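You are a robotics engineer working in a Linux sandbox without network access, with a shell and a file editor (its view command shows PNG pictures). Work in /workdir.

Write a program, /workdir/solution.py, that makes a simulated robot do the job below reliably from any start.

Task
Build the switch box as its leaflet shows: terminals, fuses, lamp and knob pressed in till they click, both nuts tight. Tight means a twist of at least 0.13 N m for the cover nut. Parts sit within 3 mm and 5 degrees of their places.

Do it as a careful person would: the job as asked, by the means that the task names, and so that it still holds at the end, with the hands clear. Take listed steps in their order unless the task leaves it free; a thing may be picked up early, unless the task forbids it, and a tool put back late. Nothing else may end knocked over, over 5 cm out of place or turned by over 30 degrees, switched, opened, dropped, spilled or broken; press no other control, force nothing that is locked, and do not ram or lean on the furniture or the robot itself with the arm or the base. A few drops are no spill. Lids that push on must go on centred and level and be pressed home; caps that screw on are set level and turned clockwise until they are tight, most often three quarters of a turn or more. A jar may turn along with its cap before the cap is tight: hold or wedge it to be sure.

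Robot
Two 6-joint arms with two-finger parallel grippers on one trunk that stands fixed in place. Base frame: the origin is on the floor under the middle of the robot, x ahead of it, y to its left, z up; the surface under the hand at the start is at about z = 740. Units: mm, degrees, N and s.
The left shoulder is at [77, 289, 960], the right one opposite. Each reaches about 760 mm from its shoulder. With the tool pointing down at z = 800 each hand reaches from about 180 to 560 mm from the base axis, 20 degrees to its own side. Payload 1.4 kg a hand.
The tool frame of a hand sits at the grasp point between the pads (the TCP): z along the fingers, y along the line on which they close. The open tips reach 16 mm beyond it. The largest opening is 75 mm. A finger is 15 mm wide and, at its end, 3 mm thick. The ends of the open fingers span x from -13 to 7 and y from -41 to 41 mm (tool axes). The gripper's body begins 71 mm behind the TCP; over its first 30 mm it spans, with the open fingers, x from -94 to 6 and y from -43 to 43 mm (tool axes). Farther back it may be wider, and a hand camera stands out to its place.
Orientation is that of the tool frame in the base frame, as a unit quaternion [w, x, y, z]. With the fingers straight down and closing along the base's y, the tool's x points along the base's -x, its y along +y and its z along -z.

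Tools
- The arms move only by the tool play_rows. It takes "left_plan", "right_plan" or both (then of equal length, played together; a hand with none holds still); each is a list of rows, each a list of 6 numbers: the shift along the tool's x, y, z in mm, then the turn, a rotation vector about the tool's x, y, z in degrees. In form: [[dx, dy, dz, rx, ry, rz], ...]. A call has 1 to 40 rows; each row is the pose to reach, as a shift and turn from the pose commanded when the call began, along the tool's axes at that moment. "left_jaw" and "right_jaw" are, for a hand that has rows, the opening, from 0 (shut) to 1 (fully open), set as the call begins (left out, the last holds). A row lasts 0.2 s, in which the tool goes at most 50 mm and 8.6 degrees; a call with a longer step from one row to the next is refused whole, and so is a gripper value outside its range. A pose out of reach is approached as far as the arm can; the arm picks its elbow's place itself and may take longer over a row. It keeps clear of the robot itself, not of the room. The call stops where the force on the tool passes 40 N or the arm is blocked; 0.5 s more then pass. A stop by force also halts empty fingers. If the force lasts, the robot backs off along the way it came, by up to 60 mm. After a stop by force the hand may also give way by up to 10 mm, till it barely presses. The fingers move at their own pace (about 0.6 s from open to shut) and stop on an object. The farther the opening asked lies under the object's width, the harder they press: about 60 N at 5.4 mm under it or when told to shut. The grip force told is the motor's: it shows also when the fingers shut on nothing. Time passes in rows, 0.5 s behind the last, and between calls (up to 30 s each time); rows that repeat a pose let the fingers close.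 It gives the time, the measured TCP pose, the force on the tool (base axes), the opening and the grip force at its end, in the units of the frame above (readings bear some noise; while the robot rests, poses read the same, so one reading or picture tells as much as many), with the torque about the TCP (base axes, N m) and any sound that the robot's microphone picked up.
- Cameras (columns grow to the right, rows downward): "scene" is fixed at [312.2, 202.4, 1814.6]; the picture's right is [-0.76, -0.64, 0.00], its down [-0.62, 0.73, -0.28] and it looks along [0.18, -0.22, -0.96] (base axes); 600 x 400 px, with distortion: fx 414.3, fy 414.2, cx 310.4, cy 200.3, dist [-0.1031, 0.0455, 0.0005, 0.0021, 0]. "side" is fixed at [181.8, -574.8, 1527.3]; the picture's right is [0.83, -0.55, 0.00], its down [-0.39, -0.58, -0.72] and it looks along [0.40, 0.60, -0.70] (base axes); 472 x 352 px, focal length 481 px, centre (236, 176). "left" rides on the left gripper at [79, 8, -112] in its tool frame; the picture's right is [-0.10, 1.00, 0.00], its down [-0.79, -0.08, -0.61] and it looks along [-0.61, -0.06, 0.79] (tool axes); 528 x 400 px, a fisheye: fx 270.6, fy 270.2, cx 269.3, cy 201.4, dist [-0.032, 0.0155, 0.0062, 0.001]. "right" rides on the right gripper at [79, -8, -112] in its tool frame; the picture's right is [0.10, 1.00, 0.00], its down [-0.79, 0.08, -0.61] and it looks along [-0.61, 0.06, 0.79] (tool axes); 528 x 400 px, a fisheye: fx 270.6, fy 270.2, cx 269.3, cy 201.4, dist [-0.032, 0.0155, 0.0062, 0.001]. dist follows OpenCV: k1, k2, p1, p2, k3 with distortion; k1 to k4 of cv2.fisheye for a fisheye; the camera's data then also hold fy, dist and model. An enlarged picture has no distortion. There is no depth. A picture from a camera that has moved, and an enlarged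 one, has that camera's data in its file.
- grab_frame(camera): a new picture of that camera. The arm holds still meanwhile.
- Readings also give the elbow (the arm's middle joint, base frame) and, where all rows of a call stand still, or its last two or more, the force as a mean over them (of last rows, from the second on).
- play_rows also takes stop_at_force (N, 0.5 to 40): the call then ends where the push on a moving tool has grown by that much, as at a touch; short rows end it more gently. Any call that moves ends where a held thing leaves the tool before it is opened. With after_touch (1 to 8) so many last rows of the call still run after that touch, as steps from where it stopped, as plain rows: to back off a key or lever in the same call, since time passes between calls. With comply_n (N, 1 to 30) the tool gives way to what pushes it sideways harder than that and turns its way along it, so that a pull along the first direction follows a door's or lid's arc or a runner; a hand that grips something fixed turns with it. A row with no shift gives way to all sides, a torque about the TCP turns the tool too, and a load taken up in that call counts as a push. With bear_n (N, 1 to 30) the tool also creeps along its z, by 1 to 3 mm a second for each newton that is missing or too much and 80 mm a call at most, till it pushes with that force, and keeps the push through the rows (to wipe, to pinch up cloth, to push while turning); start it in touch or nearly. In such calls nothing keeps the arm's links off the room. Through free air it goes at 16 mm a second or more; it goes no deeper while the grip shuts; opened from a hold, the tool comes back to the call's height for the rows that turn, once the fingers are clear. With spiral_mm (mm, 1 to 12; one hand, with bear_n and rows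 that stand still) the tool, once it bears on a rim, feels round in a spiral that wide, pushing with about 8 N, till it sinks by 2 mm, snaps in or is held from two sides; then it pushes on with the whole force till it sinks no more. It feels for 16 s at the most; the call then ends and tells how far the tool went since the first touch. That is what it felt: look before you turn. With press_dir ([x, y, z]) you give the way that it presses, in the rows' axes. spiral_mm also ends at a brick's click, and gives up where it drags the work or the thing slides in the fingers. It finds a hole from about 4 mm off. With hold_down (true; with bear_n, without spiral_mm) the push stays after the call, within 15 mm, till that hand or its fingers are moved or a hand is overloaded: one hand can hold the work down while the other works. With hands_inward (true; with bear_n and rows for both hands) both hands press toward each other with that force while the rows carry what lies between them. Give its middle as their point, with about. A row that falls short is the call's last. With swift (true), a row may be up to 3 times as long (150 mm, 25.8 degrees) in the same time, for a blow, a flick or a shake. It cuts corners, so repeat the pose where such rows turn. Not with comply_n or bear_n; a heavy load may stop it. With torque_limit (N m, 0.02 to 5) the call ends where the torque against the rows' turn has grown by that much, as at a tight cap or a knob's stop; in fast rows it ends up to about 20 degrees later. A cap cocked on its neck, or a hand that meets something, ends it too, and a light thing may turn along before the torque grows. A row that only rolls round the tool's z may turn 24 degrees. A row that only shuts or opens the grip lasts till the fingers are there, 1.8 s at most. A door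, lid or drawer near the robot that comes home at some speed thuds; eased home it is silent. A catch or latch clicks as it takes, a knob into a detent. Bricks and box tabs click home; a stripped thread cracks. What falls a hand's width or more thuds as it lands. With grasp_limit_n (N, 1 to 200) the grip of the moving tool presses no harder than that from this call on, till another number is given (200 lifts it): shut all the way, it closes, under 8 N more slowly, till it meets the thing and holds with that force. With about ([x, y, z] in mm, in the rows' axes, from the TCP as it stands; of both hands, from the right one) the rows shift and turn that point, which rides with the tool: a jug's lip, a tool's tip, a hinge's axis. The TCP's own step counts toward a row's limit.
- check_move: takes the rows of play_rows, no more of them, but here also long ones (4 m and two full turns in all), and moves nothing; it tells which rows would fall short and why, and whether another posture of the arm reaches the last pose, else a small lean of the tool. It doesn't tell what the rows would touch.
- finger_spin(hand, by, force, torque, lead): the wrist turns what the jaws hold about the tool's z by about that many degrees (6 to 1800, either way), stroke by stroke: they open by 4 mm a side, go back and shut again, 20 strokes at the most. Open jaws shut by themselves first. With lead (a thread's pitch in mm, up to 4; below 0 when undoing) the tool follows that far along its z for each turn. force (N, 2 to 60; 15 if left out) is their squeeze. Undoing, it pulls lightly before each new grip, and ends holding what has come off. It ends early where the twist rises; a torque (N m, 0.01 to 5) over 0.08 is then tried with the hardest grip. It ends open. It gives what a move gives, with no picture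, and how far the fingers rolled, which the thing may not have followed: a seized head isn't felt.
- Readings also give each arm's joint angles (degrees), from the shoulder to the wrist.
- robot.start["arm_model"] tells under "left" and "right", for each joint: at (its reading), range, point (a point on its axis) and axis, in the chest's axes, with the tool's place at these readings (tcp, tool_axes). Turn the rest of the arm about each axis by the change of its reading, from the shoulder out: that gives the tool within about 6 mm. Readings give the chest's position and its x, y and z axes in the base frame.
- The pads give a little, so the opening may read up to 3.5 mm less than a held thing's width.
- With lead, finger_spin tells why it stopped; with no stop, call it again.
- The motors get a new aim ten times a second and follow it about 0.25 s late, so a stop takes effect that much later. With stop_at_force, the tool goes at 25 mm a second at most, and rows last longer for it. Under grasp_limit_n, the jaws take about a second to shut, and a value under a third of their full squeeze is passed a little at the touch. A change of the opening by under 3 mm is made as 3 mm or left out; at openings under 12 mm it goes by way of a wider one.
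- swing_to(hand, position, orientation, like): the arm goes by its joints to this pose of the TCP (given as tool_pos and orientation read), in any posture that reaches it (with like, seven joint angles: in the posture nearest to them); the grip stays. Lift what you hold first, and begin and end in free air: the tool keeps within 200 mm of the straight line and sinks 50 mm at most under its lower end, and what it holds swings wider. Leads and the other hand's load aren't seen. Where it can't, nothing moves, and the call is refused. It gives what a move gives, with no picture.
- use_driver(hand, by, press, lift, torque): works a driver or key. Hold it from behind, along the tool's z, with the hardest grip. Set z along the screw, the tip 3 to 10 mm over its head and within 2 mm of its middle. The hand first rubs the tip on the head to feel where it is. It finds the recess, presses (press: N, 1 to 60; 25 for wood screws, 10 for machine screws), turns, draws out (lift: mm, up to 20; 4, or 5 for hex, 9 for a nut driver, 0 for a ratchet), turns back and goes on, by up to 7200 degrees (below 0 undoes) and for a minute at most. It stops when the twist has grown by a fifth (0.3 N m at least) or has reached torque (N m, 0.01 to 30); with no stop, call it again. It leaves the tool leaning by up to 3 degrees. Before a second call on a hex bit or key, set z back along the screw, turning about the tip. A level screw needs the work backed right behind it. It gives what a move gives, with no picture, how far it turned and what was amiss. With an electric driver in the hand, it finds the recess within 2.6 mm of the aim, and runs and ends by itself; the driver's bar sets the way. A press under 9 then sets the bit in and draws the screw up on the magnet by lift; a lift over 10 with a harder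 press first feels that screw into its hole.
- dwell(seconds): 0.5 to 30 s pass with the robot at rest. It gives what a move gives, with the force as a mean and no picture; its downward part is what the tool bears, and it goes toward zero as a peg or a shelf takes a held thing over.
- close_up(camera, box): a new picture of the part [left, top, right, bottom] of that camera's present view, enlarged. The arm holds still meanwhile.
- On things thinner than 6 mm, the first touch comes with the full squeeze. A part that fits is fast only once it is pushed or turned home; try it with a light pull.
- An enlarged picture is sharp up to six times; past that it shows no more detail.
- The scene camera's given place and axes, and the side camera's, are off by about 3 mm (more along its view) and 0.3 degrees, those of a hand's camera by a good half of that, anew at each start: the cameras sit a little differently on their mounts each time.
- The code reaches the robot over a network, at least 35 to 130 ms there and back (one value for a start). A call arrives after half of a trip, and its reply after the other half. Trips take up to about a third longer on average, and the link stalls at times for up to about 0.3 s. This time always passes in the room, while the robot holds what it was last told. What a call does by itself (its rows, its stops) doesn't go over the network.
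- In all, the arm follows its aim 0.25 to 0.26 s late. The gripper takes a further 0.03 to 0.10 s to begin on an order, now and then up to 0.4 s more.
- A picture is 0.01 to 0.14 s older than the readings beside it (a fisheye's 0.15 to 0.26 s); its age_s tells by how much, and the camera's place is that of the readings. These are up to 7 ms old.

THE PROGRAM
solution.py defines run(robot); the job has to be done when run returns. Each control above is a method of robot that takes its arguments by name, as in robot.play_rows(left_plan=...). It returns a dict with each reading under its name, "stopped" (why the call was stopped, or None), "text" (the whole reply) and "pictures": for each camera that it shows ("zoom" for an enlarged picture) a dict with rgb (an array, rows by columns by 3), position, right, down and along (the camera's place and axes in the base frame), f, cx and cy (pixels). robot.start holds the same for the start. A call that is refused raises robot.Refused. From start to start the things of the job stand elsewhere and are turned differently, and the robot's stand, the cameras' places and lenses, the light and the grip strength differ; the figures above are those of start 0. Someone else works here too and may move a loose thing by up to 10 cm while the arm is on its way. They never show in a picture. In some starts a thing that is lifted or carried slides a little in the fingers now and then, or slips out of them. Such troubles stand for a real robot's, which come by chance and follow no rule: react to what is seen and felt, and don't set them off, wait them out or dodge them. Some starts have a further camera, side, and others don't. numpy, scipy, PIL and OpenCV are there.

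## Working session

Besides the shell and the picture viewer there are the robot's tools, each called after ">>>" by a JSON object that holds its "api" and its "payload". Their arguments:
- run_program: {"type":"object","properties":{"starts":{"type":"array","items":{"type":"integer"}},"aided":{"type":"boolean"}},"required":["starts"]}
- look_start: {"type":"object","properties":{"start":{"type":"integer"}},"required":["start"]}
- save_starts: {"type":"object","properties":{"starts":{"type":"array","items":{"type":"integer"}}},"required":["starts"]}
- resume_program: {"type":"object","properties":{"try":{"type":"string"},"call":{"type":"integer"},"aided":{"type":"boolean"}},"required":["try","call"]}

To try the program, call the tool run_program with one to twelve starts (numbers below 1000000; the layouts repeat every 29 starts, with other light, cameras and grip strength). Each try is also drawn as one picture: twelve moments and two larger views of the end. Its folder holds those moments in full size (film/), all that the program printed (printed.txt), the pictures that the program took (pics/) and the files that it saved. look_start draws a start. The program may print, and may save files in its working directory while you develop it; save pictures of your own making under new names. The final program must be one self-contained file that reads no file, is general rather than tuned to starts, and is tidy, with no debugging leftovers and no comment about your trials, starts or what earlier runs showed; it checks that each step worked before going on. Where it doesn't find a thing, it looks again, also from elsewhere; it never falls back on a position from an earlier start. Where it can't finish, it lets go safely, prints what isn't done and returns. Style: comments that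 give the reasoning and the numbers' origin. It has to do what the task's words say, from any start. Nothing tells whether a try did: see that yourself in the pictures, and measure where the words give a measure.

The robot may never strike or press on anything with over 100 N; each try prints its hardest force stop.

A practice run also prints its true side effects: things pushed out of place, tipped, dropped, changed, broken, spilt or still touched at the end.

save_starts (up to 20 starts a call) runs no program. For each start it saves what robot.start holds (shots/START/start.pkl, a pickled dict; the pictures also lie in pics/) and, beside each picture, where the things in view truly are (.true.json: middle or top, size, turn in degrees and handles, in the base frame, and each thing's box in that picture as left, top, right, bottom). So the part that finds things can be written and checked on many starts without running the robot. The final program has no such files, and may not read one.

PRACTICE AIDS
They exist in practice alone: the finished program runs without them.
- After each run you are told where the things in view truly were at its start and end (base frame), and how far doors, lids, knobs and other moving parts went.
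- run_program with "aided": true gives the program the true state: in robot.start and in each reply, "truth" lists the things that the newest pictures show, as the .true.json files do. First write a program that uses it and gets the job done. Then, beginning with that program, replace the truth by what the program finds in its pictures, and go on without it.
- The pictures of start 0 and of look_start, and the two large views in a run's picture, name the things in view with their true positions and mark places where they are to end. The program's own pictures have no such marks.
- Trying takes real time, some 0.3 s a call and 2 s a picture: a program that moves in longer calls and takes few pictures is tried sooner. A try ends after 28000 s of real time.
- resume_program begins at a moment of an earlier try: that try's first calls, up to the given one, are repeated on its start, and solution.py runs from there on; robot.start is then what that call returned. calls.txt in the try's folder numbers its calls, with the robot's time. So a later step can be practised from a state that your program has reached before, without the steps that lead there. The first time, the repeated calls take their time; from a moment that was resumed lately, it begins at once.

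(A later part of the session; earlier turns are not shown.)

```bash
cd /workdir; cat lib/finding.py; sed -n 1,120p lib/models.py
```

```text
from things import *

# ----------------------------------------------------------------------------------------------------
# Finding the things
# ----------------------------------------------------------------------------------------------------

# Colours are taken as logarithms against the board's, which takes out the light. Hues: red and blue over green.
# A shaded face is lit by the wood round it, so each hue is taken as the way from two thirds of it to the whole.
HUES = {'wood': (0, 0), 'plain': (-0.19, 0.18), 'blue': (-0.54, 0.61), 'green': (-0.73, -0.34),
        'brass': (-0.02, -0.45), 'gleam': (-0.14, -0.14), 'red': (1.08, -0.07)}
TABLE_COLOUR = np.array([0.25, 0.27, 0.18])
# Plain things differ in their level of green: black is -0.3 (0.1 where it gleams), a grey terminal 0.4, a fuse 0.77.
BLACK_BELOW, DARK_BELOW, PALE_ABOVE, FUSE_ABOVE = -0.55, 0.22, -0.15, 0.58
GLEAM_ABOVE = 0.52      # brass that mirrors a lamp has nearly the table's hue, but is lighter


def outlines(view, shape, T, tone=None):
    """The outlines of a shape's solids in a view; with a tone, of those that have it (pale, if not painted)."""
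    return [cv2.convexHull(view.project(apply(T, hull)).astype(np.float32))[:, 0]
            for k, hull in enumerate(shape.hulls) if tone in (None, shape.tones.get(k, 'pale'))]


def fill(image, polygons, value, rim=0):
    for polygon in polygons:
        polygon = np.int32(np.clip(polygon, -1e4, 1e4) * 16)
        cv2.fillConvexPoly(image, polygon, value, shift=4)
        if rim:
            cv2.polylines(image, [polygon], True, value, 2 * rim, shift=4)
    return image


def on_level(view, uv, z):
    """The point at the height z that shows at a pixel."""
    ray = view.rays(uv)[0]
    return view.T[:3, 3] + ray * (z - view.T[2, 3]) / min(ray[2], -0.01)


def along_sight(view, T, z):
    """T, shifted along the line of sight till its origin is at the height z."""
    return frame(T[:3, :3], on_level(view, view.project(T[:3, 3]), z))


def level_spread(T, aside, up, tilt, yaw):
    """The covariance of the pose T from its deviations in the room's axes."""
    return spread_in(frame(T[:3, :3].T), (aside, aside, up, tilt, tilt, yaw))


def locate(view, shape, T, reach, rise=0.05):
    """The best fit of a large thing that stands level, within `reach` mm of T and turned any way."""
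    pixels, best = reach * view.f / norm(T[:3, 3] - view.T[:3, 3]), None
    for yaw in sorted(range(-87, 91, 3), key=abs):
        for S in search(view, shape, T @ turn(Z * yaw), pixels, count=2):
            start = along_sight(view, frame(T[:3, :3] @ rot(Z * yaw), S[:3, 3]), T[2, 3])
            fit = Fit([view], shape, start, (8, 8, rise, 0.02, 0.02, 3), (12, 8, 6, 4, 2.5, 1.5, 1.2))
            best = fit if best is None or fit.found * fit.count > best.found * best.count else best
        if best.found > 0.6:
            break
    return best


class Finder:
    """Finds loose parts in one view: by colour, then by outline in every way that they may lie, then by edges."""

    def __init__(self, view, bench, parts):
        self.view, self.bench, self.parts, self.sightings = view, bench, list(parts), {}
        view.screens += [(BOX, bench.box, 0.5), (FIXTURES, bench.board, -1.0)]
        view.shading = True         # it shifts with the light, so it spoils a measure, but it tells which way up a part is
        log = np.log(cv2.GaussianBlur(view.rgb.astype(np.float32), (0, 0), 1.2) + 10)
        uv = view.grid(30)
        ground = np.array([on_level(view, p, bench.board[2, 3]) for p in uv])
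        off_board = (np.abs(apply(inv(bench.board), ground)[:, :2]) > BOARD_HALF).any(axis=1)
        wood = log[uv[:, 1].astype(int), uv[:, 0].astype(int)] - np.outer(off_board, TABLE_COLOUR)
        log -= np.median(wood[view.unscreened(ground) | (np.arange(len(uv)) == 0)], axis=0).astype(np.float32)
        self.level = log[..., 1]
        far = np.array([np.minimum(*((log[..., 0] - self.level - share * red) ** 2
                                     + (log[..., 2] - self.level - share * blue) ** 2 for share in (0.67, 1)))
                        for red, blue in HUES.values()])
        like = np.exp((far.min(axis=0) - far) / 0.008)
        like = dict(zip(HUES, like / like.sum(axis=0)))
        # The board's sheen is half plain, so the less plain a pixel is, the darker it has to be to count as dark.
        plain = np.minimum((log[..., 2] - log[..., 0]) / np.ptp(HUES['plain']), 1)
        like['dark'] = np.maximum(like['plain'] * (self.level < DARK_BELOW - 0.8 * (1 - plain)), self.level < BLACK_BELOW)
        like['pale'] = like['plain'] * np.clip(0.5 + 2 * (self.level - PALE_ABOVE), 0.3, 1)
        like['brass'] += like.pop('gleam') * (self.level > GLEAM_ABOVE)
        # A pixel votes for a tone (1) or against it (-1); where a known thing has that tone, it says nothing.
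        self.votes = {tone: (2 * share - 1) * view.rgb.any(axis=2) for tone, share in like.items()}
        for shape, T, _ in view.screens:
            if shape is not FIXTURES:
                self.strike_out(shape, T)
        for part in bench.parts:
            if part.T is not None and part not in parts:
                self.strike_out(part.kind.shape, part.T)

    def strike_out(self, shape, T):
        """Small parts may still be found on the box and the cover, where those have another tone."""
        if (apply(inv(self.view.T) @ T, shape.corners)[:, 2] > 1).any():
            for tone, votes in self.votes.items():
                fill(votes, outlines(self.view, shape, T, tone if shape in (BOX, COVER.shape) else None), 0, rim=3)

    def find(self, ghosts=()):
        """Gives the parts their poses, the surest first."""
        while self.parts:
            blobs = {tone: self.blobs(tone) for tone in {part.tone for part in self.parts}}
            options = [(*self.sighting(part, blob), part) for part in self.parts for blob in blobs[part.tone]]
            options = [(worth, score, T, part) for worth, score, T, part in options
                       if score > 0.45 and self.likely(part, T[:3, 3], ghosts)]
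            if not options:
                break
            worth, score, T, part = max(options, key=lambda option: 0.5 * option[0] + option[1])
            trace('found', part.name, worth, score, np.r_[T[:3, 3], T[2, :3]], np.sort([o[1] for o in options if o[3] is part])[-3:])
            part.T = T
            self.strike_out(part.kind.shape, T)
            self.parts.remove(part)

    def likely(self, part, spot, ghosts):
        """A part lies neither where another does, nor where its kind has proved a ghost, nor behind the board."""
        return (self.bench.vacant(spot) and all(norm(spot - place) > 9 for kind, place in ghosts if kind is part.kind)
                and apply(inv(self.bench.board), spot)[0] < BOARD_HALF[0] + 35)

    def blobs(self, tone):
        """Boxes round the patches of a tone: left, top, width, height and their area."""
        mask = cv2.morphologyEx(np.uint8(self.votes[tone] > 0.2), cv2.MORPH_OPEN, np.ones((7, 7)))
        return [tuple(blob) for blob in cv2.connectedComponentsWithStats(mask)[2][1:] if blob[4] > 150]

    def sighting(self, part, blob):
        """The pose in which the part explains a blob best: how much speaks for it, how well (0 to 1) it fits, the pose."""
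        key = part.kind, part.tone, blob
        if key not in self.sightings:
            self.sightings[key] = max(self.candidates(part, blob), key=lambda option: option[0], default=(0, 0, None))
        return self.sightings[key]

    def ways(self, part, spot):
        """Groups of like poses that a part may have at a spot, with a toll for an unlikely lie, and if they lean."""
        kind, board = part.kind, self.bench.board
        local = apply(inv(board), spot)
        leans = [np.eye(4)] + [turn(np.cross(Z, board[:3, k]) * np.sign(local[k]) * degrees)
                               for k in (0, 1) for degrees in (17, 33) if abs(abs(local[k]) - BOARD_HALF[k] - 5) < 22]
        for (k, lie), lean in itertools.product(enumerate(kind.lies), leans):
            yaws = np.arange(0, 360 // (len(kind.twins) if abs(lie[2, 2]) > 0.9 else 1), 15)
            for some in np.split(yaws, 4 if len(yaws) == 24 else 1):
                yield 0.02 * k, lean is not leans[0], [shift(spot) @ lean @ turn(Z * yaw) @ lie for yaw in some]
        for T in self.bench.stands(kind):
            if norm((T[:3, 3] - spot)[:2] / [2, 1]) < 15:
                yield -0.15, False, [T @ turn(Z * yaw) for yaw in (-8, 0, 8)]

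    def rested(self, part, T):
        """T, shifted along the line of sight till the part rests on what is under it. A slight tilt is dropped."""
        up = part.kind.up(T)
        level = angle(up, Z) < 6
        if level:
            T = frame(rot(np.degrees(np.cross(up, Z))) @ T[:3, :3], T[:3, 3])
        for _ in range(3):
            skin = apply(T, part.kind.shape.skin)
            floor = self.bench.floor(T[None, :3, 3] if level else skin, part)
            # A level part whose middle is this near the board can't be beside it.
            if level and (np.abs(apply(inv(self.bench.board), T[:3, 3])[:2]) < BOARD_HALF + 4).all():
                floor = np.maximum(floor, self.bench.board[2, 3])
            T = along_sight(self.view, T, T[2, 3] + np.percentile(floor - skin[:, 2], 100 if level else 97))
        return T

    def unpropped(self, part, T):
        """Whether a part is tilted without bearing on two levels. It may still lean on a neighbour, but seldom does."""
        skin = apply(T, part.kind.shape.skin)
        floor = self.bench.floor(skin, part)
        return angle(part.kind.up(T), Z) > 3 and np.ptp(floor[skin[:, 2] - floor < (skin[:, 2] - floor).min() + 4.5]) < 5

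    def candidates(self, part, blob):
        view, shape = self.view, part.kind.shape
        middle, z = np.add(blob[:2], np.divide(blob[2:4], 2)), self.bench.board[2, 3]
        z = self.bench.floor(on_level(view, middle, z + 10)[None], part)[0]
        spot = on_level(view, middle, z + 10) - 10 * Z
        scale = view.f / max(apply(inv(view.T), spot)[2], 1)       # pixels a mm; the outlines are matched at one a mm
        area = blob[4] / scale ** 2
        if not 60 < area < 3500:
            return
        radius = int(1.3 * part.kind.radius) + 4
        size = (np.divide(blob[2:4], scale) + 2 * radius).astype(int)
        corner = middle - size * scale / 2

        def cut(image):
            warp = np.c_[np.eye(2) * scale, corner]
            return cv2.warpAffine(cv2.blur(image, (round(scale),) * 2), warp, size.tolist(), flags=cv2.WARP_INVERSE_MAP | 1)

        def outline(T, origin, extent):
            return fill(np.zeros(extent[::-1], np.float32), [(p - origin) / scale for p in outlines(view, shape, T)], 1)

        def match(T):
            template = outline(T, view.project(T[:3, 3]) - radius * scale, (2 * radius,) * 2)
            _, gain, _, at = cv2.minMaxLoc(cv2.matchTemplate(votes, template, cv2.TM_CCORR))
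            return gain, frame(T[:3, :3], on_level(view, corner + np.add(at, radius) * scale, T[2, 3]))
        votes = np.max([cut(self.votes[tone]) for tone in {part.tone, *shape.tones.values()}], axis=0)
        matches = [(*max(map(match, poses), key=lambda m: m[0]), toll, leans) for toll, leans, poses in self.ways(part, spot)]
        matches.sort(key=lambda m: -m[0] * (1 - 2 * m[2]))
        matches = matches[:20] + [(gain, T, toll, True) for gain, T, toll, leans in matches[:2] if toll >= 0 and not leans]
        blurs = np.array([2, 1.3, 0.8, 0.6]) * scale ** 0.8 + 0.4
        for gain, T, toll, leans in matches:
            if gain > max(0.7 * matches[0][0], 0.4 * min(area, 400)):
                tilt = 9 if leans else 0.1
                T = self.rested(part, Fit([view], shape, T, level_spread(T, 3, 0.5, tilt, 10), blurs).T)
                fit = Fit([view], shape, T, level_spread(T, 1, 0.1, 0.1, 3), blurs[-2:])
                inside = outline(fit.T, corner, size) > 0
                filled = votes[inside].sum() / max(inside.sum(), min(area, 1.3 * inside.sum()), 1)
                score = fit.found * (0.5 + 0.5 * filled) + 0.15 * filled
                if part.tone == 'pale' and inside.any():
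                    light = np.percentile(cut(self.level)[inside], 70)
                    score -= np.clip((FUSE_ABOVE - light) * (1 if part.kind is FUSE else -1), 0, 0.15)
                worth = fit.evidence(view, 1.6 * scale) / (4 * part.kind.radius) + 0.5 * filled - toll
                worth -= 0.15 * self.unpropped(part, fit.T)
                trace('  cand', part.name, fit.T[:3, 3], fit.T[2, :3], gain, toll, self.unpropped(part, fit.T), fit.found, filled, score, worth)
                yield worth, score, fit.T
from shapes import *

# ----------------------------------------------------------------------------------------------------
# The things. All sizes were measured in enlarged pictures. The box's frame has its origin on the board
# under the box's middle; the switch is at its -x side and the rail at its +y end.
# ----------------------------------------------------------------------------------------------------

RIM, COVER_TOP, STUD_TOP, SHAFT_TOP = 42.0, 44.5, 58.0, 55.0
RAIL_X, RAIL_TOP, HOLDER_TOP = 15.95, 11.0, 18.0
SLOTS, HOLDERS, STUDS = (16.0, 33.0, 50.0), (-15.9, -45.9), (76.0, -76.0)     # their y
NOTCH_X, NOTCH_Y, NOTCH_FLOOR = -30.0, 90.0, 20.0
SHAFT, LAMP_HOLE = (-36.0, 40.0), (-36.0, -40.0)
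BOARD, BOARD_HALF = 12.0, np.array([160.0, 330.0])      # its thickness, and half its size round the box
NESTS, NEST_TOP = [(35.0, -175.0), (35.0, -235.0)], 12.0      # pairs of bars on which a fuse can stand
LAMP_RING, COVER_REST = (35.0, -295.0), (85.0, 225.0)


def box_shape():
    s = Shape(2.0)
    for m in (1, -1):
        s.block(m * 58.9, m * 56, -91.5, 91.5, 0, RIM, '')
        s.line((m * 58.9, -91.5, RIM), (m * 58.9, 91.5, RIM))
        for z in (4.3, RIM):
            s.line((m * 56, -88.5, z), (m * 56, 88.5, z))
        s.line((-56, m * 88.5, 4.3), (56, m * 88.5, 4.3))
        for z in (1.1, 3.6):        # the base plate
            s.line((-59, m * 91.6, z), (59, m * 91.6, z))
            s.line((m * 59, -91.6, z), (m * 59, 91.6, z))
        for corner, notch in ((-58.9, NOTCH_X - 11), (58.9, NOTCH_X + 11)):
            s.block(corner, notch, m * 91.5, m * 88.5, 0, RIM, '')
            for y, x in ((m * 91.5, corner), (m * 88.5, corner * 56 / 59)):
                s.line((x, y, RIM), (notch, y, RIM), (notch, y, NOTCH_FLOOR), (NOTCH_X, y, NOTCH_FLOOR))
            s.line((corner, m * 91.5, 4), (corner, m * 91.5, RIM))
        s.block(NOTCH_X - 11, NOTCH_X + 11, m * 91.5, m * 88.5, 0, NOTCH_FLOOR, '')
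    s.block(-58.9, 58.9, -91.5, 91.5, 0, 4.3, '')
    for y in STUDS:
        s.rod(0, y, 4.85, 4, RIM)
        s.paint('brass')
        s.rod(0, y, 2.85, RIM, STUD_TOP - 1, 's')
        s.circle(0, y, STUD_TOP, 1.9)
    s.rod(*SHAFT, 12.8, 4, 35.85)
    s.paint('dark')
    s.rod(*SHAFT, 3.0, 36, SHAFT_TOP - 1, 's')
    s.circle(*SHAFT, SHAFT_TOP + 0.2, 1.8)
    for y in HOLDERS:
        s.block(RAIL_X - 22.9, RAIL_X + 22.9, y - 10.85, y + 10.85, 4.6, HOLDER_TOP, 'lh', 2.0)
        for m in (1, -1):
            s.circle(RAIL_X + m * 12, y, HOLDER_TOP, 3.35)
    s.block(RAIL_X - 11, RAIL_X + 11, 4, 61.9, 4, RAIL_TOP, 'h')
    s.paint('brass')
    for y in 7.5 + 17 * np.arange(4):       # the dividers between the terminals' slots
        s.prism([(y - 0.65, RAIL_TOP), (y + 0.65, RAIL_TOP), (y + 0.65, 17), (y, 19.1), (y - 0.65, 17)],
                0, RAIL_X - 11, RAIL_X + 11, '')
        s.paint('dark')
        s.line((RAIL_X - 11, y, 19.1), (RAIL_X + 11, y, 19.1))
        for m in (1, -1):
            s.line(*[(RAIL_X + x, y + m * 0.65, z) for x, z in ((-11, 17), (-11, RAIL_TOP), (11, RAIL_TOP), (11, 17))])
    return s.done()


def fixtures_shape():
    """What stands fixed on the board beside the box."""
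    s = Shape(1.5)
    for (x, y), m in itertools.product(NESTS, (1, -1)):
        s.block(x - 21, x + 21, y + m * 4.5, y + m * 11.5, 0, NEST_TOP)
    for a in range(0, 360, 45):
        s.prism([np.add(LAMP_RING, rot(Z * b)[:2, 0] * r) for b, r in ((a, 9), (a, 12.5), (a + 45, 12.5), (a + 45, 9))],
                2, 0, 11.5, '')
    s.block(*np.add(np.repeat(COVER_REST, 2), (-58, 58, -70, 70)), 0, NEST_TOP, '')
    return s.done()


def ground_shape():
    """The board and the table under it."""
    s = Shape(8.0)
    s.block(*np.c_[-BOARD_HALF, BOARD_HALF].ravel(), -BOARD, 0, 'h')
    s.block(-600, 600, -900, 900, -BOARD - 50, -BOARD, '')
    return s.done()


def surroundings_shape():
    """Room that is left to other things: all behind the board, and a low layer off its ends."""
    s = Shape(8.0)
    x, y = BOARD_HALF
    s.block(x + 35, 600, -900, 900, -BOARD, 300, '')
    for m in (1, -1):
        s.block(-x - 40, 600, m * (y + 60), m * 900, -BOARD, 30, '')
    return s.done()


# A part's frame has its origin in the part's middle and stands as the part does in the finished box.
def terminal_shape():
    s = Shape(1.3)
    s.soft_block((-20, -7, -8), (20, 7, 14), 0.8)
    for m in (1, -1):
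        s.prism([(m * 20, -8), (m * 20, -14), (m * 13.4, -14), (m * 11.3, -10.9), (m * 11.3, -8)], 1, -7, 7)
        s.circle(m * 9, 0, 14.4, 3.2)
        s.line(*[(m * 20.1, y, z) for y, z in rectangle(-4, 4, -3, 5) + [(-4, -3)]])
    return s.done()


def fuse_shape():
    s = Shape(1.3)
    s.soft_block((-21, -9, -4), (21, 9, 14), 1.5)
    for m in (1, -1):
        s.rod(m * 12, 0, 2.95, -11, -4, 'hs')
        s.paint('brass')
        s.rod(m * 12, 0, 1.3, -14, -11, 'l')
    return s.done()


def grommet_shape():
    s = Shape(1.3)
    s.block(-10.6, 10.6, -2.02, 2.02, -8.7, 12.6, '')
    for m in (1, -1):
        flange = [(m * y, z) for y, z in ((6.55, 12.6), (6.55, -12.6), (3.53, -12.6), (2.02, -9.6), (2.02, 12.6))]
        s.prism(flange, 0, -14.05, 14.05, 'lh')
        for y, z in flange[:3]:
            s.line((-14.05, y, z), (14.05, y, z))
        s.line(*[(m * x, y, 12.6) for x, y in ((14.05, 2.02), (10.6, 2.02), (10.6, -2.02), (14.05, -2.02))])
```

```bash
cd /workdir; cat lib/vision.py; cat exp/dev.py; cat tmp/sm.sh tmp/tr.sh; ls runs | tail -20
```

```text
from models import *

# ----------------------------------------------------------------------------------------------------
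# Fitting shapes to pictures
# ----------------------------------------------------------------------------------------------------


def camera_frame(picture):
    axes = np.array([picture['right'], picture['down'], picture['along']], float).T
    return frame(Rotation.from_matrix(axes).as_matrix(), picture['position'])


def lens_pixels(picture, points):
    """Where points (camera's frame) show in a camera's whole picture, with its lens's distortion."""
    ray = points[:, :2] / np.maximum(points[:, 2:], 1)
    r = norm(ray)[:, None] + 1e-9
    d = picture.get('dist', np.zeros(4))
    if picture.get('model') == 'fisheye':
        t = np.arctan(r)
        ray = ray * t / r * (1 + d[0] * t ** 2 + d[1] * t ** 4 + d[2] * t ** 6 + d[3] * t ** 8)
    else:
        ray = ray * (1 + d[0] * np.minimum(r, 1) ** 2 + d[1] * np.minimum(r, 1) ** 4)
    return ray * [picture['f'], picture.get('fy', picture['f'])] + [picture['cx'], picture['cy']]


def zoom_box(picture, points, least=0):
    """The part of a camera's picture to enlarge so that it shows the points, if any of them are in view."""
    size = np.array(picture['rgb'].shape[1::-1])
    uv = np.clip(lens_pixels(picture, points), 0, size)
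    # An enlarged picture gains detail up to six times.
    form = np.ones(2) if picture.get('model') == 'fisheye' else size / size[0]
    half = np.minimum(form * max((np.ptp(uv, axis=0) / form).max() / 2 + 3, size[0] / 12, least), size / 2)
    middle = np.clip((uv.min(axis=0) + uv.max(axis=0)) / 2, half, size - half)
    return [int(v) for v in np.r_[middle - half, middle + half]]


def sample(image, uv):
    return cv2.remap(image, np.float32(uv[None]), None, cv2.INTER_LINEAR, borderMode=cv2.BORDER_REPLICATE)[0].astype(float)


class View:
    """An enlarged (so undistorted) picture, its camera's pose, and the things that may hide others in it."""

    def __init__(self, picture, T, screens=()):
        self.rgb, self.T, self.screens = picture['rgb'], T, list(screens)
        self.f, self.centre = picture['f'], np.array([picture['cx'], picture['cy']]) - 0.5
        self.size, self.shading = np.array(self.rgb.shape[1::-1]), False
        self.tone = cv2.GaussianBlur(self.rgb.astype(np.float32), (0, 0), 0.8) + 25

    def pixels(self, points):
        """Pixels of points that are given in the camera's frame."""
        return points[..., :2] / np.maximum(points[..., 2:], 1) * self.f + self.centre

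    def project(self, points):
        return self.pixels(apply(inv(self.T), points))

    def rays(self, uv):
        return np.c_[(np.atleast_2d(uv) - self.centre) / self.f, np.ones(len(np.atleast_2d(uv)))] @ self.T[:3, :3].T

    def grid(self, n):
        """Pixels that are spread evenly over the picture, n by n."""
        return (np.array(list(np.ndindex(n, n))) + 0.5) / n * self.size

    def inside(self, uv, rim=3):
        return ((uv >= rim) & (uv <= self.size - 1 - rim)).all(axis=-1)

    def unscreened(self, points):
        """Which points no screen hides."""
        free = np.ones(len(points), bool)
        for shape, place, grow in self.screens:
            back = inv(place)
            free[free] = ~shape.hides(apply(back, points[free]), apply(back, self.T[:3, 3]), grow)
        return free

    def visible(self, shape, T):
        """Points and tangents (shape's frame) of the edges that can be seen with the shape at T."""
        eye = apply(inv(T), self.T[:3, 3])
        points, tangents = shape.edges(eye, self.shading)
        end_on = np.abs((unit(points - eye) * tangents).sum(axis=1)) > 0.97
        keep = np.flatnonzero(self.inside(self.project(apply(T, points))) & ~end_on)
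        keep = keep[~shape.hides(points[keep], eye)]
        keep = keep[self.unscreened(apply(T, points[keep]))]
        return points[keep], tangents[keep]

    def normals(self, points, tangents):
        """Pixels of edge points (camera's frame) and the edges' normals in the picture."""
        uv = self.pixels(points)
        along = unit(self.pixels(points + 0.2 * tangents) - uv)
        return uv, np.c_[-along[:, 1], along[:, 0]]

    def crossings(self, uv, normal, reach):
        """Edges met within `reach` pixels along each normal: their offsets and their weights (0 to 1)."""
        steps = np.arange(-reach - 2, reach + 3)
        along = np.c_[normal[:, 1], -normal[:, 0]]
        profile = 0
        for side in (-2, 0, 2):
            at = (uv[:, None] + side * along[:, None] + steps[:, None] * normal[:, None]).astype(np.float32)
            profile = profile + cv2.remap(self.tone, at, None, cv2.INTER_LINEAR, borderMode=cv2.BORDER_REPLICATE) / 3
        slope = norm(profile[:, 2:] - profile[:, :-2])
        before, here, after = slope[:, :-2], slope[:, 1:-1], slope[:, 2:]
        peak = (here > before) & (here >= after)
        offset = steps[2:-2] + peak * 0.5 * (before - after) / np.minimum(before - 2 * here + after, -1e-6)
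        # An edge is to count alike in light and shade. A step of 8 % is about three times the pictures' grain.
        step = norm((profile[:, 3:-1] - profile[:, 1:-3]) / profile[:, 2:-2])
        return offset, peak * step ** 3 / (step ** 3 + 0.08 ** 3)

    def misses(self, points, tangents, T, blur):
        """Each edge point's miss in pixels, its weight, and its derivative by a twist in the shape's frame.

        Edges that are found farther off than about `blur` pixels count little."""
        C = inv(self.T) @ T
        seen = apply(C, points)
        uv, normal = self.normals(seen, tangents @ C[:3, :3].T)
        offset, weight = self.crossings(uv, normal, int(2.5 * blur) + 1)
        weight = weight * np.exp(-0.5 * (offset / blur) ** 2)
        miss = (weight * offset).sum(axis=1) / (weight.sum(axis=1) + 1e-6)
        slope = np.c_[normal, -(normal * seen[:, :2]).sum(axis=1) / seen[:, 2]] * self.f / seen[:, 2:] @ C[:3, :3]
        return miss, weight.max(axis=1), np.c_[slope, np.radians(np.cross(points, slope))]


class Fit:
    """A shape moved from T till its edges lie on those of the pictures.

    `spread` is the covariance (or six deviations) of the twist, in the shape's frame, by which the shape may
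    differ from `prior`. `found` is the share of its `count` visible edge points that the pictures show."""

    def __init__(self, views, shape, T, spread, blurs=(6, 4, 2.5, 1.5, 1.2), prior=None):
        prior = T if prior is None else prior
        spread = np.asarray(spread, float)
        stiff = np.linalg.inv(spread) if spread.ndim == 2 else np.diag(spread ** -2.0)
        found, self.information = np.zeros(0), np.zeros((6, 6))
        for blur in blurs:
            seen = [(view, *view.visible(shape, T)) for view in views]
            seen = [s for s in seen if len(s[1]) > 3]
            for _ in range(3 if seen else 0):
                terms = [view.misses(points, tangents, T, blur) for view, points, tangents in seen]
                miss, found, slope = (np.concatenate(x) for x in zip(*terms))
                # Neighbouring points err alike, so each counts as a measure to two blurs only.
                weighted = slope * found[:, None] / (2 * blur) ** 2
                self.information = weighted.T @ slope
                pull = weighted.T @ miss - stiff @ untwist(inv(prior) @ T)
                T = T @ twist(np.linalg.solve(self.information + stiff, pull))
        self.T, self.count, self.found = T, len(found), found.sum() / max(len(found), 1)
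        self.shown = found, [apply(T, points) for _, points, _ in seen]
        self.change = untwist(inv(prior) @ T)
        self.strain = float(self.change @ stiff @ self.change)
        self.spread = np.linalg.inv(self.information + stiff)

    def evidence(self, view, cell):
        """The length of edges, in cells of so many pixels, that speak for the fit, less those that speak against it.

        Edges that fall together in the picture count once."""
        found, points = self.shown
        if not len(points):
            return 0.0
        cells = np.unique(view.project(points[0]) // cell, axis=0, return_inverse=True)[1].ravel()
        return (np.bincount(cells, found) / np.bincount(cells) - 0.35).sum()


def search(view, shape, T, reach, turns=(0,), count=3):
    """Poses of the shape whose edges suit the picture best, up to `reach` pixels aside and turned by `turns`."""
    small = cv2.resize(np.log(view.tone), None, fx=0.5, fy=0.5, interpolation=cv2.INTER_AREA)
    gx, gy = (cv2.Sobel(small, cv2.CV_32F, *d, scale=0.25) for d in ((1, 0), (0, 1)))
    whole = np.sqrt((gx ** 2 + gy ** 2).sum(axis=2))
    n = int(reach / 2)
    maps = []
    for a in np.arange(12) * np.pi / 12:
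        across = norm(gx * np.cos(a) + gy * np.sin(a))
        suits = (across / (whole + 1e-6)) ** 8 * whole ** 2 / (whole ** 2 + 0.15 ** 2)
        maps.append(np.pad(cv2.GaussianBlur(suits.astype(np.float32), (0, 0), 1.2), n))
    points, tangents = view.visible(shape, T)
    if len(points) < 4:
        return [T]
    some = slice(None, None, 1 + len(points) // 300)
    middle = apply(inv(view.T) @ T, points.mean(axis=0))
    results = []
    for degrees in turns:
        C = turn(unit(middle) * degrees) @ inv(view.T) @ T
        uv, normal = view.normals(apply(C, points[some]), tangents[some] @ C[:3, :3].T)
        kind = np.round(np.arctan2(normal[:, 1], normal[:, 0]) * 12 / np.pi).astype(int) % 12
        score = np.zeros((2 * n + 1, 2 * n + 1), np.float32)
        for (u, v), k in zip((uv[view.inside(uv)] / 2).astype(int), kind[view.inside(uv)]):
            score += maps[k][v:v + 2 * n + 1, u:u + 2 * n + 1]
        for v, u in np.argwhere((score == cv2.dilate(score, np.ones((5, 5)))) & (score > 0.7 * score.max())):
            aim = np.r_[(view.pixels(middle) + 2 * np.array([u - n, v - n]) - view.centre) / view.f, 1]
            results.append((score[v, u], view.T @ turn(np.degrees(np.cross(unit(middle), unit(aim)))) @ C))
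    results.sort(key=lambda result: -result[0])
    return [pose for _, pose in results[:count]] or [T]


def scene_view(robot, points, zoom, scale):
    """Enlarged scene pictures that cover the points, joined into one view straight down with `scale` pixels a mm."""
    lens = robot.grab_frame(camera='scene')['pictures']['scene']
    size, axes = np.array(lens['rgb'].shape[1::-1]), camera_frame(lens)[:3, :3]
    T = frame(np.c_[-Y, -X, -Z], lens['position'])
    f = scale * (T[2, 3] - points[:, 2].min())
    seen = apply(inv(T), points)
    uv = seen[:, :2] / seen[:, 2:] * f
    lens_matrix = np.c_[np.eye(3, 2) * f, np.r_[-uv.min(axis=0), 1]]
    rgb = np.zeros((*np.ptp(uv, axis=0).astype(int)[::-1], 3), np.uint8)
    # The tiles overlap by an eighth, since an enlarged picture doesn't bend as the whole one does.
    uv = np.clip(lens_pixels(lens, apply(inv(camera_frame(lens)), points)), 0, size)
    half, pitch = size / zoom / 2, size / zoom * 7 / 8
    for tile in np.unique((uv - uv.min(axis=0)) // pitch, axis=0):
        middle = np.clip(uv.min(axis=0) + (tile + 0.5) * pitch, half, size - half)
        picture = robot.close_up(camera='scene', box=[int(v) for v in np.r_[middle - half, middle + half]])['pictures']['zoom']
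        view = View(picture, camera_frame(picture))
        # Each picture has its own exposure; that of the whole one is taken for all.
        some = view.grid(30)
        whole = sample(lens['rgb'], lens_pixels(lens, view.rays(some) @ axes * 1000))
        gain = np.median((whole + 1) / (sample(view.rgb, some) + 1))
        warp = lens_matrix @ T[:3, :3].T @ view.T[:3, :3] @ np.linalg.inv(np.c_[np.eye(3, 2) * view.f, np.r_[view.centre, 1]])
        cv2.warpPerspective(cv2.convertScaleAbs(view.rgb, alpha=gain), warp, rgb.shape[1::-1], rgb,
                            cv2.INTER_LINEAR, cv2.BORDER_TRANSPARENT)
    return View({'rgb': rgb, 'f': f, 'cx': lens_matrix[0, 2] + 0.5, 'cy': lens_matrix[1, 2] + 0.5}, T)
import sys;sys.path.insert(0,'/workdir/snap')
import job,hands,tracing,numpy as np
from tracing import *
RESUME=None      # (run folder, call)
NUTS=True
HIDE=False
NOCLICK=False
def truth(name):
    t=S['robot'].truth
    if not t: return ''
    t=t if isinstance(t,list) else t['things']
    return [(x['centre'],x['foot_top_z'],x['yaw'],x['tilt']) for x in t if x['name'] in (name,'switch box') and x['centre'][2]>768 and abs(x['centre'][0]-520)<70]
insp=hands.Hand.inspect
def inspect(self,part,seat,move,r=0):
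    h=insp(self,part,seat,move,r);trace('   truth',truth(part.name));return h
hands.Hand.inspect=inspect
if not NUTS:
    fin=job.Job.finish
    def finish(self,seat,move):
        if seat.fastening!='thread': return fin(self,seat,move)
        self.use(move.arm).inspect(move.part,seat,move);move.part.done=True;return True
    job.Job.finish=finish
if NOCLICK:
    ph=hands.Hand.press_home
    def press_home(self,seat,home,point):
        if self.part and seat.fastening=='click': self.press(home,point,3)
        else: ph(self,seat,home,point)
    hands.Hand.press_home=press_home
if HIDE:
    seek=job.Job.seek
    def hidden(self):
        job.Job.seek=seek;old=[p.T for p in self.bench.parts]
        for p in self.bench.parts:
            if p is not self.bench.cover: p.T=None
        seek(self)
        for p,T in zip(self.bench.parts,old): trace('HAND-FOUND',p.name,None if p.T is None else p.T[:3,3],T[:3,3]);p.T=T
    job.Job.seek=hidden
def run(robot):
    if not RESUME: return job.run(Counting(robot))
    j=restore(robot,*RESUME);j.troubles=job.Mishap,job.Blocked,robot.Refused
    n=sum(p.done for p in j.bench.parts);j.steps=j.steps[len(j.steps)-12+n:];j.prepare=lambda:None
    job.Job,J=(lambda robot:j),job.Job
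    tracing.checkpoint0=tracing.checkpoint
    def ck(o,tag):
        job.Job=J;p=o.__dict__.pop('prepare',None);tracing.checkpoint(o,tag)
    job.checkpoint=ck
    job.run(S['robot'])
for r in /workdir/runs/$1*; do echo "== $r"; grep -e PLAN -e TROUBLE -e INSPECT -e tighten -e landed -e "SURVEY missing \['" $r/trace.txt | sed 's/stopped in row \([0-9]*\).*measured one/row \1/; s/  */ /g; s/\[ /[/g; s/\(landed [^]]*\] [^]]*\]\).*/\1/; s/^\[\([0-9]*\) [0-9]*s\]/\1/' | cut -c1-${2:-170}; done
awk -F'[][ ]' -v a=$2 -v b=$3 '$2>=a && $2<=b' $(ls -d /workdir/runs/$1* | head -1)/trace.txt | grep -v -e ' cand ' -e '] found ' -e '  lead' | sed 's/; the commanded pose.*//; s/  */ /g; s/\[ /[/g' | cut -c1-${4:-210}
043_start116
043_start118
043_start119
043_start121
043_start122
043_start124
043_start127
043_start128
043_start130
044_start118
044_start128
044_start131
044_start134
044_start135
045_start118
045_start136
045_start138
045_start139
045_start141
045_start144
```

```bash
cd /workdir; bash tmp/tr.sh 045_start144 196 222 230 | head -90; ls runs/045_start144 runs/045_start144/ckpt
```

```text
[196 555s] play l 3 [-20.56 66.89 44.19 62.09 -26.69 -69.9 ] [0.03 -0.16 0.15 -0.05 0.22 0.02] [-2.2 0.2 0. ] 39.10 
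[197 556s] play l 1 [-20.5 66.88 44.19 62.09 -26.7 -69.9 ] [-0.03 -0.16 0.15 -0.05 0.23 0.02] [-1.6 0.5 -0.4] 54.10 
[198 558s] play l 11 [-20.55 59.96 45.31 64.84 -26.89 -69.89] [0.02 -1.51 -0.82 0.4 -0.69 0.01] [1.5 -0.3 -2.2] 54.10 
[199 559s] learn left 3 1204 0.92 0.77 [0.03 -0.29 0.43 -0.05 -0.03 0.03] #41
[199 559s] box [0.23 -0.8 -0. 0. 0. -0.08] 
[200 560s] refit grey terminal 129 0.56 0.14 [539.08 68.08 771.08] [0. -0.01 0.49] [0.08 -0.19 0.23] [21.91 4.01 21.91 21.91 4.44 3.63 18.62 4.35] #42
[200 560s] INSPECT grey terminal [0. -0.01 0.49 0.08 -0.19 0.23] 0.56 
[200 560s] truth 
[200 560s] CKPT 200 fuse carrier t= 419.70 
[200 561s] PLAN fuse carrier 3.99 ['r w42 d4.0 CD20>CD20 (0.2,0.0)@-130,-209,9', 'r w42 d1.5 BD35>CD55 (0.0,1.4)'] 
[201 566s] play l 35 [49.51 -15.97 98.03 79.6 0.3 0.3 ] [0.8 -0.56 0.66 0.78 0.25 0.23] [2.4 1.1 2.9] 54.10 
[203 570s] play r 25 [11.08 57.61 53.38 48.67 -6.11 -11.2 ] [0.43 1.11 -0.49 -0.44 -0.53 -0.28] [-7.4 -2.4 -1.1] 56.90 
[204 571s] refit fuse carrier 142 0.81 1.15 [585.59 -204.99 760.8 ] [-0.13 0.57 -0.2 ] [-0.11 0.73 0.54] [50.62 50.61 50.62 50.64 -12.65 25.13 25.11 -8.66] #43
[205 573s] play r 10 [11.69 61.36 54.56 45.58 -5.9 -10.8 ] [0.26 1.47 0.08 -0.32 0.51 0.58] [-0.3 -0.3 2. ] 56.90 
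[205 573s] settle 0 [0.94 -0.25 -0.29 -0.03 -0.02 0.09] 
[206 574s] play r 9 [11.67 63.28 55.2 43.21 -5.71 -10.6 ] [0.28 1.61 0.18 -0.26 0.31 0.45] [-1. -0.4 1.9] 56.90 
[206 574s] settle 0 [0.63 -0.29 -1.08 -0.05 0.04 -0.02] 
[207 575s] play r 3 [11.64 63.22 55.22 43.21 -6.09 -10.6 ] [0.03 -0.06 1.1 -1.03 -0.51 0.03] [-1.1 -0.9 -0.5] 56.90 
[207 575s] trim [0. 0. 0.51 -0.67 -0.23 0. ] [-0.03 -0.06 0.01 -0. -0.38 -0.01] 
[207 575s] settle 1 [0.6 0. -1.17 0.02 0.06 0.01] 
[208 576s] play r 3 [11.58 63.21 55.99 42.68 -6.01 -10.5 ] [0.05 -0.11 0.38 -0.54 -0.1 0.43] [1.5 0.8 -0.5] 56.90 
[208 576s] trim [0. 0. 0.54 -0.71 0. 0.09] [-0.06 -0.01 0.77 -0.53 0.08 0.1 ] 
[208 576s] settle 2 [0.94 -0. 0.51 0.04 -0.04 -0.04] 
[208 576s] at grasp [2.27 0.07 1.02 0.1 -0.09 -0.1 ] 
[209 590s] play r 1 [11.6 63.22 56.01 42.7 -6.2 -10.4 ] [0.03 -0.12 0.35 -0.56 0.09 0.33] [-1.9 0.1 -1.2] 42.60 
[209 590s] shut 42.60 59.60 
[210 602s] play r 11 [11.4 62.43 56.31 45.4 -5.3 -11. ] [0.22 -6.94 -1.45 2.34 -0.81 0.93] [8.7 1.6 -15. ] 42.60 
[211 613s] play r 21 [21.58 24.44 109.88 43.02 -20.91 -79.3 ] [0.41 -1.36 0.76 -0.18 -0.77 -0.32] [3.7 1.5 -1.4] 41.50 
[212 614s] grip fuse carrier 41.50 115 0.54 2.22 [-0.07 0.15 -1.44 -0.07 -0.47 1.34] #44
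[213 619s] play r 12 [21.71 31.58 113.54 32.44 -20.5 -77.89] [0.41 0.93 0.71 -0.9 0.3 0.65] [-0.2 0.1 1.2] 41.50 
[213 619s] settle 0 [0.29 0.15 0.01 0.03 -0.2 0.07] 
[214 622s] play r 5 [21.55 32.31 113.47 32.37 -20.52 -77.8 ] [0.15 1.73 -0.04 0.05 -0. -0.06] [-1.8 -1.3 5.1] 41.50 
[214 622s] laid [0.47 0.27 -0.95 -0.01 -0.19 0.25] [-1.8 -1.3 5.1] 
[215 624s] play r 2 [21.55 32.23 113.48 32.37 -20.52 -77.8 ] [0. -0.05 -0.12 -0.02 -0.02 0.02] [-2.1 -0.8 0.7] 41.50 
[216 626s] play r 1 [21.55 32.22 113.47 32.37 -20.52 -77.8 ] [-0. -0.04 -0.11 -0.02 -0.02 0.03] [-1.4 -0.9 -0.9] 56.60 
[217 628s] play r 11 [21.58 25.04 109.11 43.99 -20.61 -77.8 ] [-0.04 -1.45 -0.46 -0.11 0.06 0.02] [-0.2 0.7 -2.4] 56.60 
[218 630s] play r 16 [-1.33 48.31 86.18 66.68 27.59 -50.8 ] [-0.35 0.82 -0.39 0.24 0.65 0.13] [-5.4 0.7 1. ] 56.60 
[219 631s] refit fuse carrier 126 0.83 2.06 [389.25 -190.36 762. ] [-2.03 0.38 0.98] [0.63 0.51 -1. ] [48.18 48.18 48.14 48.18 -16.72 28.89 28.9 28.89] #45
[220 633s] play r 10 [-1.89 52.29 88.9 60.4 28.21 -51.5 ] [-0.37 1.43 0.24 -0.28 0.89 -0.41] [0.4 0.1 1.2] 56.60 
[220 633s] settle 0 [0.61 0.35 -0.15 0.1 0.13 -0.14] 
[221 635s] play r 8 [-1.98 55.3 88.53 58.33 28.3 -51.6 ] [-0.25 0.92 -0.61 -0.66 0.74 -0.41] [-3.9 0.7 1.3] 56.60 
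[221 635s] settle 0 [0.5 0.39 0.55 0.04 -0.18 -0.03] 
[221 635s] at grasp [1.73 0.75 1.1 0.11 -0.45 -0.07] 
[222 638s] play r 1 [-2. 55.27 88.49 58.31 28.41 -51.7 ] [-0.24 0.95 -0.56 -0.64 0.63 -0.31] [-1.3 0.4 1. ] 41.10 
[222 638s] shut 41.10 59.80 
runs/045_start144:
calls.txt
ckpt
dbg
film
film.png
pics
printed.txt
solution.py
trace.txt

runs/045_start144/ckpt:
0054.pkl
0096.pkl
0156.pkl
0200.pkl
0282.pkl
0339.pkl
0365.pkl
0389.pkl
0413.pkl
0525.pkl
```

```bash
cd /workdir; bash tmp/sm.sh 045_start144 200 | head -80; cat lib/tracing.py
```

```text
== /workdir/runs/045_start144
54 PLAN green terminal 2.86 ['r w40 d1.5 CD45>BD45 (0.4,0.0)@-130,-50,14', 'l w40 d7.0 CD40>CD40 (0.0,0.1)'] 
88 landed [0. 0. 0.] [0.5 0.32 -5.71 -0.2 -0.32 -0.44]
96 INSPECT green terminal [-0.1 -0.09 0.3 0.05 -0.06 0.39] 0.86 
96 PLAN blue terminal 3.86 ['r w40 d4.0 CD0>BD0 (0.0,0.0)@-130,-210,7', 'r w40 d1.5 BD35>CD55 (0.0,0.0)@-130,30,14', 'l w40 d1.5 CD40>CD40 (0.0,0.1)'] 
146 landed [0. 0. 0.] [1.24 0.15 -4.44 -0.38 -0.07 0.02]
156 INSPECT blue terminal [0.04 -0.05 0.42 -0.01 -0.18 0.07] 0.86 
156 PLAN grey terminal 4.24 ['r w40 d1.5 CD45>BD45 (1.1,0.0)@-130,-49,14', 'l w40 d1.5 CD25>CD25 (0.0,0.6)'] 
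190 landed [0. 0. 0.] [0.51 0.32 -5.57 -0.12 -0.09 -1.06]
200 INSPECT grey terminal [0. -0.01 0.49 0.08 -0.19 0.23] 0.56 
200 PLAN fuse carrier 3.99 ['r w42 d4.0 CD20>CD20 (0.2,0.0)@-130,-209,9', 'r w42 d1.5 BD35>CD55 (0.0,1.4)'] 
228 TROUBLE fuse carrier the right hand does not find the box 
257 PLAN fuse carrier 3.65 ['r w42 d1.5 BD35>CD55 (0.5,1.4)'] 
274 landed [-0. 0. -0.] [0.36 0.54 -7.49 0.23 0.4 -0.28]
282 INSPECT fuse carrier [0.21 -0.15 -0.42 0.03 0.5 -0.68] 0.82 
282 PLAN fuse carrier 4.00 ['r w42 d4.0 BD10>BD10 (0.0,0.0)@-100,-5,9', 'r w42 d4.0 BD35>CD55 (0.0,0.2)@79,-177,16', 'r w42 d1.5 CD25>CD25 (0.0,0.1)'] 
329 landed [-0. 0. -0.] [0.75 -0.12 -7.68 0.82 0.4 -1.28]
339 INSPECT fuse carrier [0.29 0.06 -0.56 -0.04 0.15 -0.6 ] 0.87 
339 PLAN cable grommet 1.03 ['l w13 d10.0 CD15>CD15 (0.0,0.0)'] 
358 landed [0. 0. 0.] [0.57 -0.27 -16.6 0.18 -0.32 -0.51]
365 INSPECT cable grommet [-0.06 0.42 -0.63 -0.43 0.16 0.03] 0.89 
365 PLAN cable grommet 1.07 ['l w13 d10.0 CD25>CD25 (0.0,0.1)'] 
382 landed [0. 0. 0.] [0.26 -0.3 -19.41 0.65 -0.32 -1.7 ]
389 INSPECT cable grommet [-0.09 0.42 -0.28 -0.23 0.06 0.04] 0.78 
389 PLAN cover panel 1.07 ['l w60 d10.0 CD25>CD25 (0.0,0.1)'] 
406 landed [0. -0. -0.] [0.85 -0.81 -12.98 -0.13 -0.51 -0.06]
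413 INSPECT cover panel [-1.03 0.76 -1.02 0.21 0.26 0.08] 0.94 
413 PLAN cover nut 1.09 ['l w21 d4.0 CD10>CD10 (0.0,0.0)'] 
428 landed [0. -0. -0.] [1.29 -0.11 -6.94 0.26 -0.68 -0.36]
432 PLAN turning l w21 d4.0 CD10>CD10 (0.0,0.0) 
435 INSPECT cover nut [-0.51 -0.22 6.44 0.11 -0.19 -0. ] 0.60 
498 tighten stop row 26 [-0.12 -0.2 -0.05] [-0.7 0.4 1.7] 59.80 [-0.21 -2.82 1.56 0.15 0.15 100.89] [] 
505 INSPECT cover nut [-0.78 -0.52 1.24 0.05 -0.21 0. ] 0.64 
518 tighten stop row 3 [-0.04 -0.24 -0.27] [-0.4 0.3 1.8] 60.30 [-0.07 -0.37 0.19 -0.07 0.04 2.83] [] 
525 INSPECT cover nut [-0.41 -0.04 0.53 -0.06 -0.11 -0. ] 0.63 
525 PLAN cover nut 1.31 ['r w21 d1.5 CD15>CD15 (0.1,0.0)'] 
529 TROUBLE cover nut the cover nut is not where it was 
552 SURVEY missing ['cover nut'] #108
555 PLAN cover nut 1.84 ['r w21 d1.5 CD39>CD30 (0.6,0.1)'] 
557 TROUBLE cover nut the cover nut is not where it was 
580 SURVEY missing ['cover nut'] #111
583 PLAN cover nut 1.91 ['r w21 d1.5 CD15>CD15 (0.1,0.0)'] 
585 TROUBLE cover nut the cover nut is not where it was 
608 SURVEY missing ['cover nut'] #114
611 PLAN cover nut 2.19 ['l w21 d1.5 CD25>CD25 (0.3,0.7)'] 
615 TROUBLE cover nut the cover nut is not where it was 
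638 SURVEY missing ['cover nut'] #117
641 PLAN cover nut 2.44 ['r w21 d1.5 CD30>CD30 (0.6,0.1)'] 
643 TROUBLE cover nut the cover nut is not where it was 
666 SURVEY missing ['cover nut'] #120
669 PLAN cover nut 2.44 ['r w21 d4.0 CD15>CD15 (0.1,0.0)'] 
671 TROUBLE cover nut the cover nut is not where it was 
694 SURVEY missing ['cover nut'] #123
697 PLAN cover nut 2.78 ['l w21 d4.0 CD10>CD10 (0.1,0.0)@-110,155,7', 'r w21 d1.5 CD45>CD45 (0.0,0.3)'] 
701 TROUBLE cover nut the cover nut is not where it was 
724 SURVEY missing ['cover nut'] #126
727 PLAN cover nut 2.79 ['l w21 d1.5 CD25>CD25 (0.3,0.7)'] 
731 TROUBLE cover nut the cover nut is not where it was 
754 SURVEY missing ['cover nut'] #129
757 PLAN cover nut 2.78 ['r w21 d1.5 CD45>CD45 (1.4,0.3)'] 
759 TROUBLE cover nut the cover nut is not where it was 
782 SURVEY missing ['cover nut'] #132
785 PLAN cover nut 2.42 ['l w21 d1.5 CD49>CD40 (0.8,0.4)'] 
789 TROUBLE cover nut the cover nut is not where it was 
812 SURVEY missing ['cover nut'] #135
815 PLAN cover nut 1.75 ['l w21 d1.5 CD51>CD55 (0.0,0.5)'] 
820 PLAN cover nut 1.75 ['l w21 d1.5 CD55>CD55 (0.0,0.5)'] 
835 landed [0. -0. -0.] [0.34 -0.52 -13.46 -0.19 -0.25 0.02]
844 landed [1.44 -0.41 -0. ] [-0.36 -0.06 -10.83 -0.32 0.15 0.21]
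849 PLAN turning r w21 d1.5 CD60>CD60 (0.2,0.5) 
854 INSPECT cover nut [-0.17 -0.53 5.94 0.13 -0.37 -0. ] 0.71 
865 TROUBLE cover nut the fingers miss the nut 
"""Development only: lines with trace(...) are stripped from the final program."""
import numpy as np,os,time,pickle
np.set_printoptions(precision=2,suppress=True,linewidth=250)
S=dict(n=0,on=False,robot=None,t0=time.time(),pics=True)
def fmt(a):
    if isinstance(a,(float,np.floating)): return f'{a:.2f}'
    return str(a)
def trace(*a,view=None,items=()):
    if not S['on']: return
    tag=''
    if view is not None and S['pics']:
        from devtools import draw,Image
        S['n']+=1;tag=f" #{S['n']}";os.makedirs('dbg',exist_ok=True)
        Image.fromarray(draw(view,items,1.5,1.4)).save(f"dbg/{S['n']:03d}.jpg",quality=88)
        import things
        names={id(getattr(things,k)):k for k in('BOX','FIXTURES')};names.update({id(k.shape):k.name for k in vars(things).values() if type(k).__name__=='Kind'})
        def nm(sh): return names.get(id(sh),'gripper')
        with open(f"dbg/{S['n']:03d}.pkl",'wb') as f: pickle.dump(dict(what=a[0],call=S['robot'].calls if S['robot'] else 0,rgb=view.rgb,f=view.f,centre=view.centre,T=view.T,items=[(nm(i[0]),i[1]) for i in items],screens=[(nm(sh),T,g,sh.high[1] if nm(sh)!='gripper' else 2*(abs(sh.hulls[0][0,1])-.4)) for sh,T,g in view.screens]),f)
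    r=S['robot']
    with open('trace.txt','a') as f: print(f"[{r.calls if r else ''} {time.time()-S['t0']:.0f}s]",*map(fmt,a),tag,file=f)
class Counting:
    def __init__(s,robot): s.r=robot;s.start=robot.start;s.Refused=robot.Refused;s.calls=0;s.time=0;s.truth=robot.start.get('truth');S['robot']=s;S['on']=True
    def __getattr__(s,n):
        f=getattr(s.r,n)
        def g(**k):
            r=f(**k);s.calls+=1;s.last=r
            if r.get('truth'): s.truth=r['truth']
            s.time=r.get('time_s',getattr(s,'time',0))
            return r
        return g

def checkpoint(obj,tag=''):
    """Saves the program's state, so that resume_program can go on from this call."""
    r=S['robot']
    if not S['on'] or r is None: return
    os.makedirs('ckpt',exist_ok=True)
    class P(pickle.Pickler):
        def persistent_id(s,o):
            if o is r: return 'robot'
            if o is r.Refused: return 'refused'
            if type(o).__name__=='Kind': return 'kind:'+o.name
            if isinstance(o,dict) and 'pictures' in o and 'text' in o: return 'reply'
    with open(f'ckpt/{r.calls:04d}.pkl','wb') as f: P(f).dump((obj,S['n']))
    trace('CKPT',r.calls,tag,'t=',getattr(r,'time',0))
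def restore(robot,name,call):
    import things
    r=Counting(robot);r.calls=call
    class U(pickle.Unpickler):
        def persistent_load(s,i):
            if i=='robot': return r
            if i=='refused': return robot.Refused
            if i=='reply': return robot.start
            return getattr(things,i[5:].upper())
    obj,S['n']=U(open(f'/workdir/runs/{name}/ckpt/{call:04d}.pkl','rb')).load()
    return obj
```

```bash
cd /workdir; cat tmp/raw2.py; python3 tmp/raw2.py 600 1 045_start144:43 045_start144:44; cat tmp/near1.py; cat runs/045_start144/printed.txt | tail -30
```

```text
import sys;sys.path.insert(0,'/workdir/lib')
from devtools import *
import things
# raw2.py size overlay RUN:id ...: crops round the fitted item
S=int(sys.argv[1]);ov=int(sys.argv[2]);ims=[]
for a in sys.argv[3:]:
    r,n=a.split(':');run=glob.glob(f'/workdir/runs/{r}*')[0]
    w,v,items=load_dbg(f'{run}/dbg/{int(n):03d}.pkl');nm,T=items[0];sh=getattr(things,nm) if nm.isupper() else getattr(things,nm.upper()).shape
    uv=v.project(apply(T,sh.corners));c=(uv.min(0)+uv.max(0))/2;h=np.ptp(uv,axis=0).max()/2*1.25;k=S/2/h
    v2=View(dict(rgb=cv2.warpAffine(v.rgb,np.array([[k,0,S/2-k*c[0]],[0,k,S/2-k*c[1]]]),(S,S),flags=cv2.INTER_CUBIC),f=v.f*k,cx=(v.centre[0]-c[0])*k+S/2+.5,cy=(v.centre[1]-c[1])*k+S/2+.5),v.T,v.screens)
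    v2.rgb=(255*(v2.rgb/255.)**.6).astype(np.uint8)
    ims.append(draw(v2,[(sh,T)] if ov else []))
sheet(ims,min(len(ims),1400//S))
import sys;sys.path.insert(0,'/workdir/lib')
from devtools import *
import things
# near1.py RUN dbgid(refit picture) ckpt side q... opening : nearest gripper points to things at the joints q
import tracing,job
class R:
    start=FakeRobot(2).start
    class Refused(Exception): pass
j=tracing.restore(R,sys.argv[1],int(sys.argv[3]));tracing.S['on']=False
b=j.bench;arm=[a for a in j.hands if a.hand[0]==sys.argv[4]][0]
w,v,items=load_dbg(f'/workdir/runs/{sys.argv[1]}/dbg/{int(sys.argv[2]):03d}.pkl')
q=np.array([float(x) for x in sys.argv[5:11]]);op=float(sys.argv[11])
T=arm.tool(q);pts=apply(T,SKIN+SKIN_OPENING*op)
print('tool',T[:3,3],T[:3,2],T[:3,0])
for name,sh,TT in [('ground',GROUND,b.board),('box',BOX,b.box),('fix',FIXTURES,b.board),('it',getattr(things,items[0][0].upper()).shape,items[0][1])]+[(p.name,p.kind.shape,p.T) for p in b.parts if p.T is not None]:
    d=sh.distance(apply(inv(TT),pts))
    if d.min()<25: print(name,round(float(d.min()),1),SKIN[d.argmin()],pts[d.argmin()])
print(chain(arm.hand,q)[1])
fuse carrier: the right hand does not find the box
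cover nut: the cover nut is not where it was
cover nut: the cover nut is not where it was
cover nut: the cover nut is not where it was
cover nut: the cover nut is not where it was
cover nut: the cover nut is not where it was
cover nut: the cover nut is not where it was
cover nut: the cover nut is not where it was
cover nut: the cover nut is not where it was
cover nut: the cover nut is not where it was
cover nut: the cover nut is not where it was
cover nut: the fingers miss the nut
Not done: cover nut, fluted knob, pilot lamp
```

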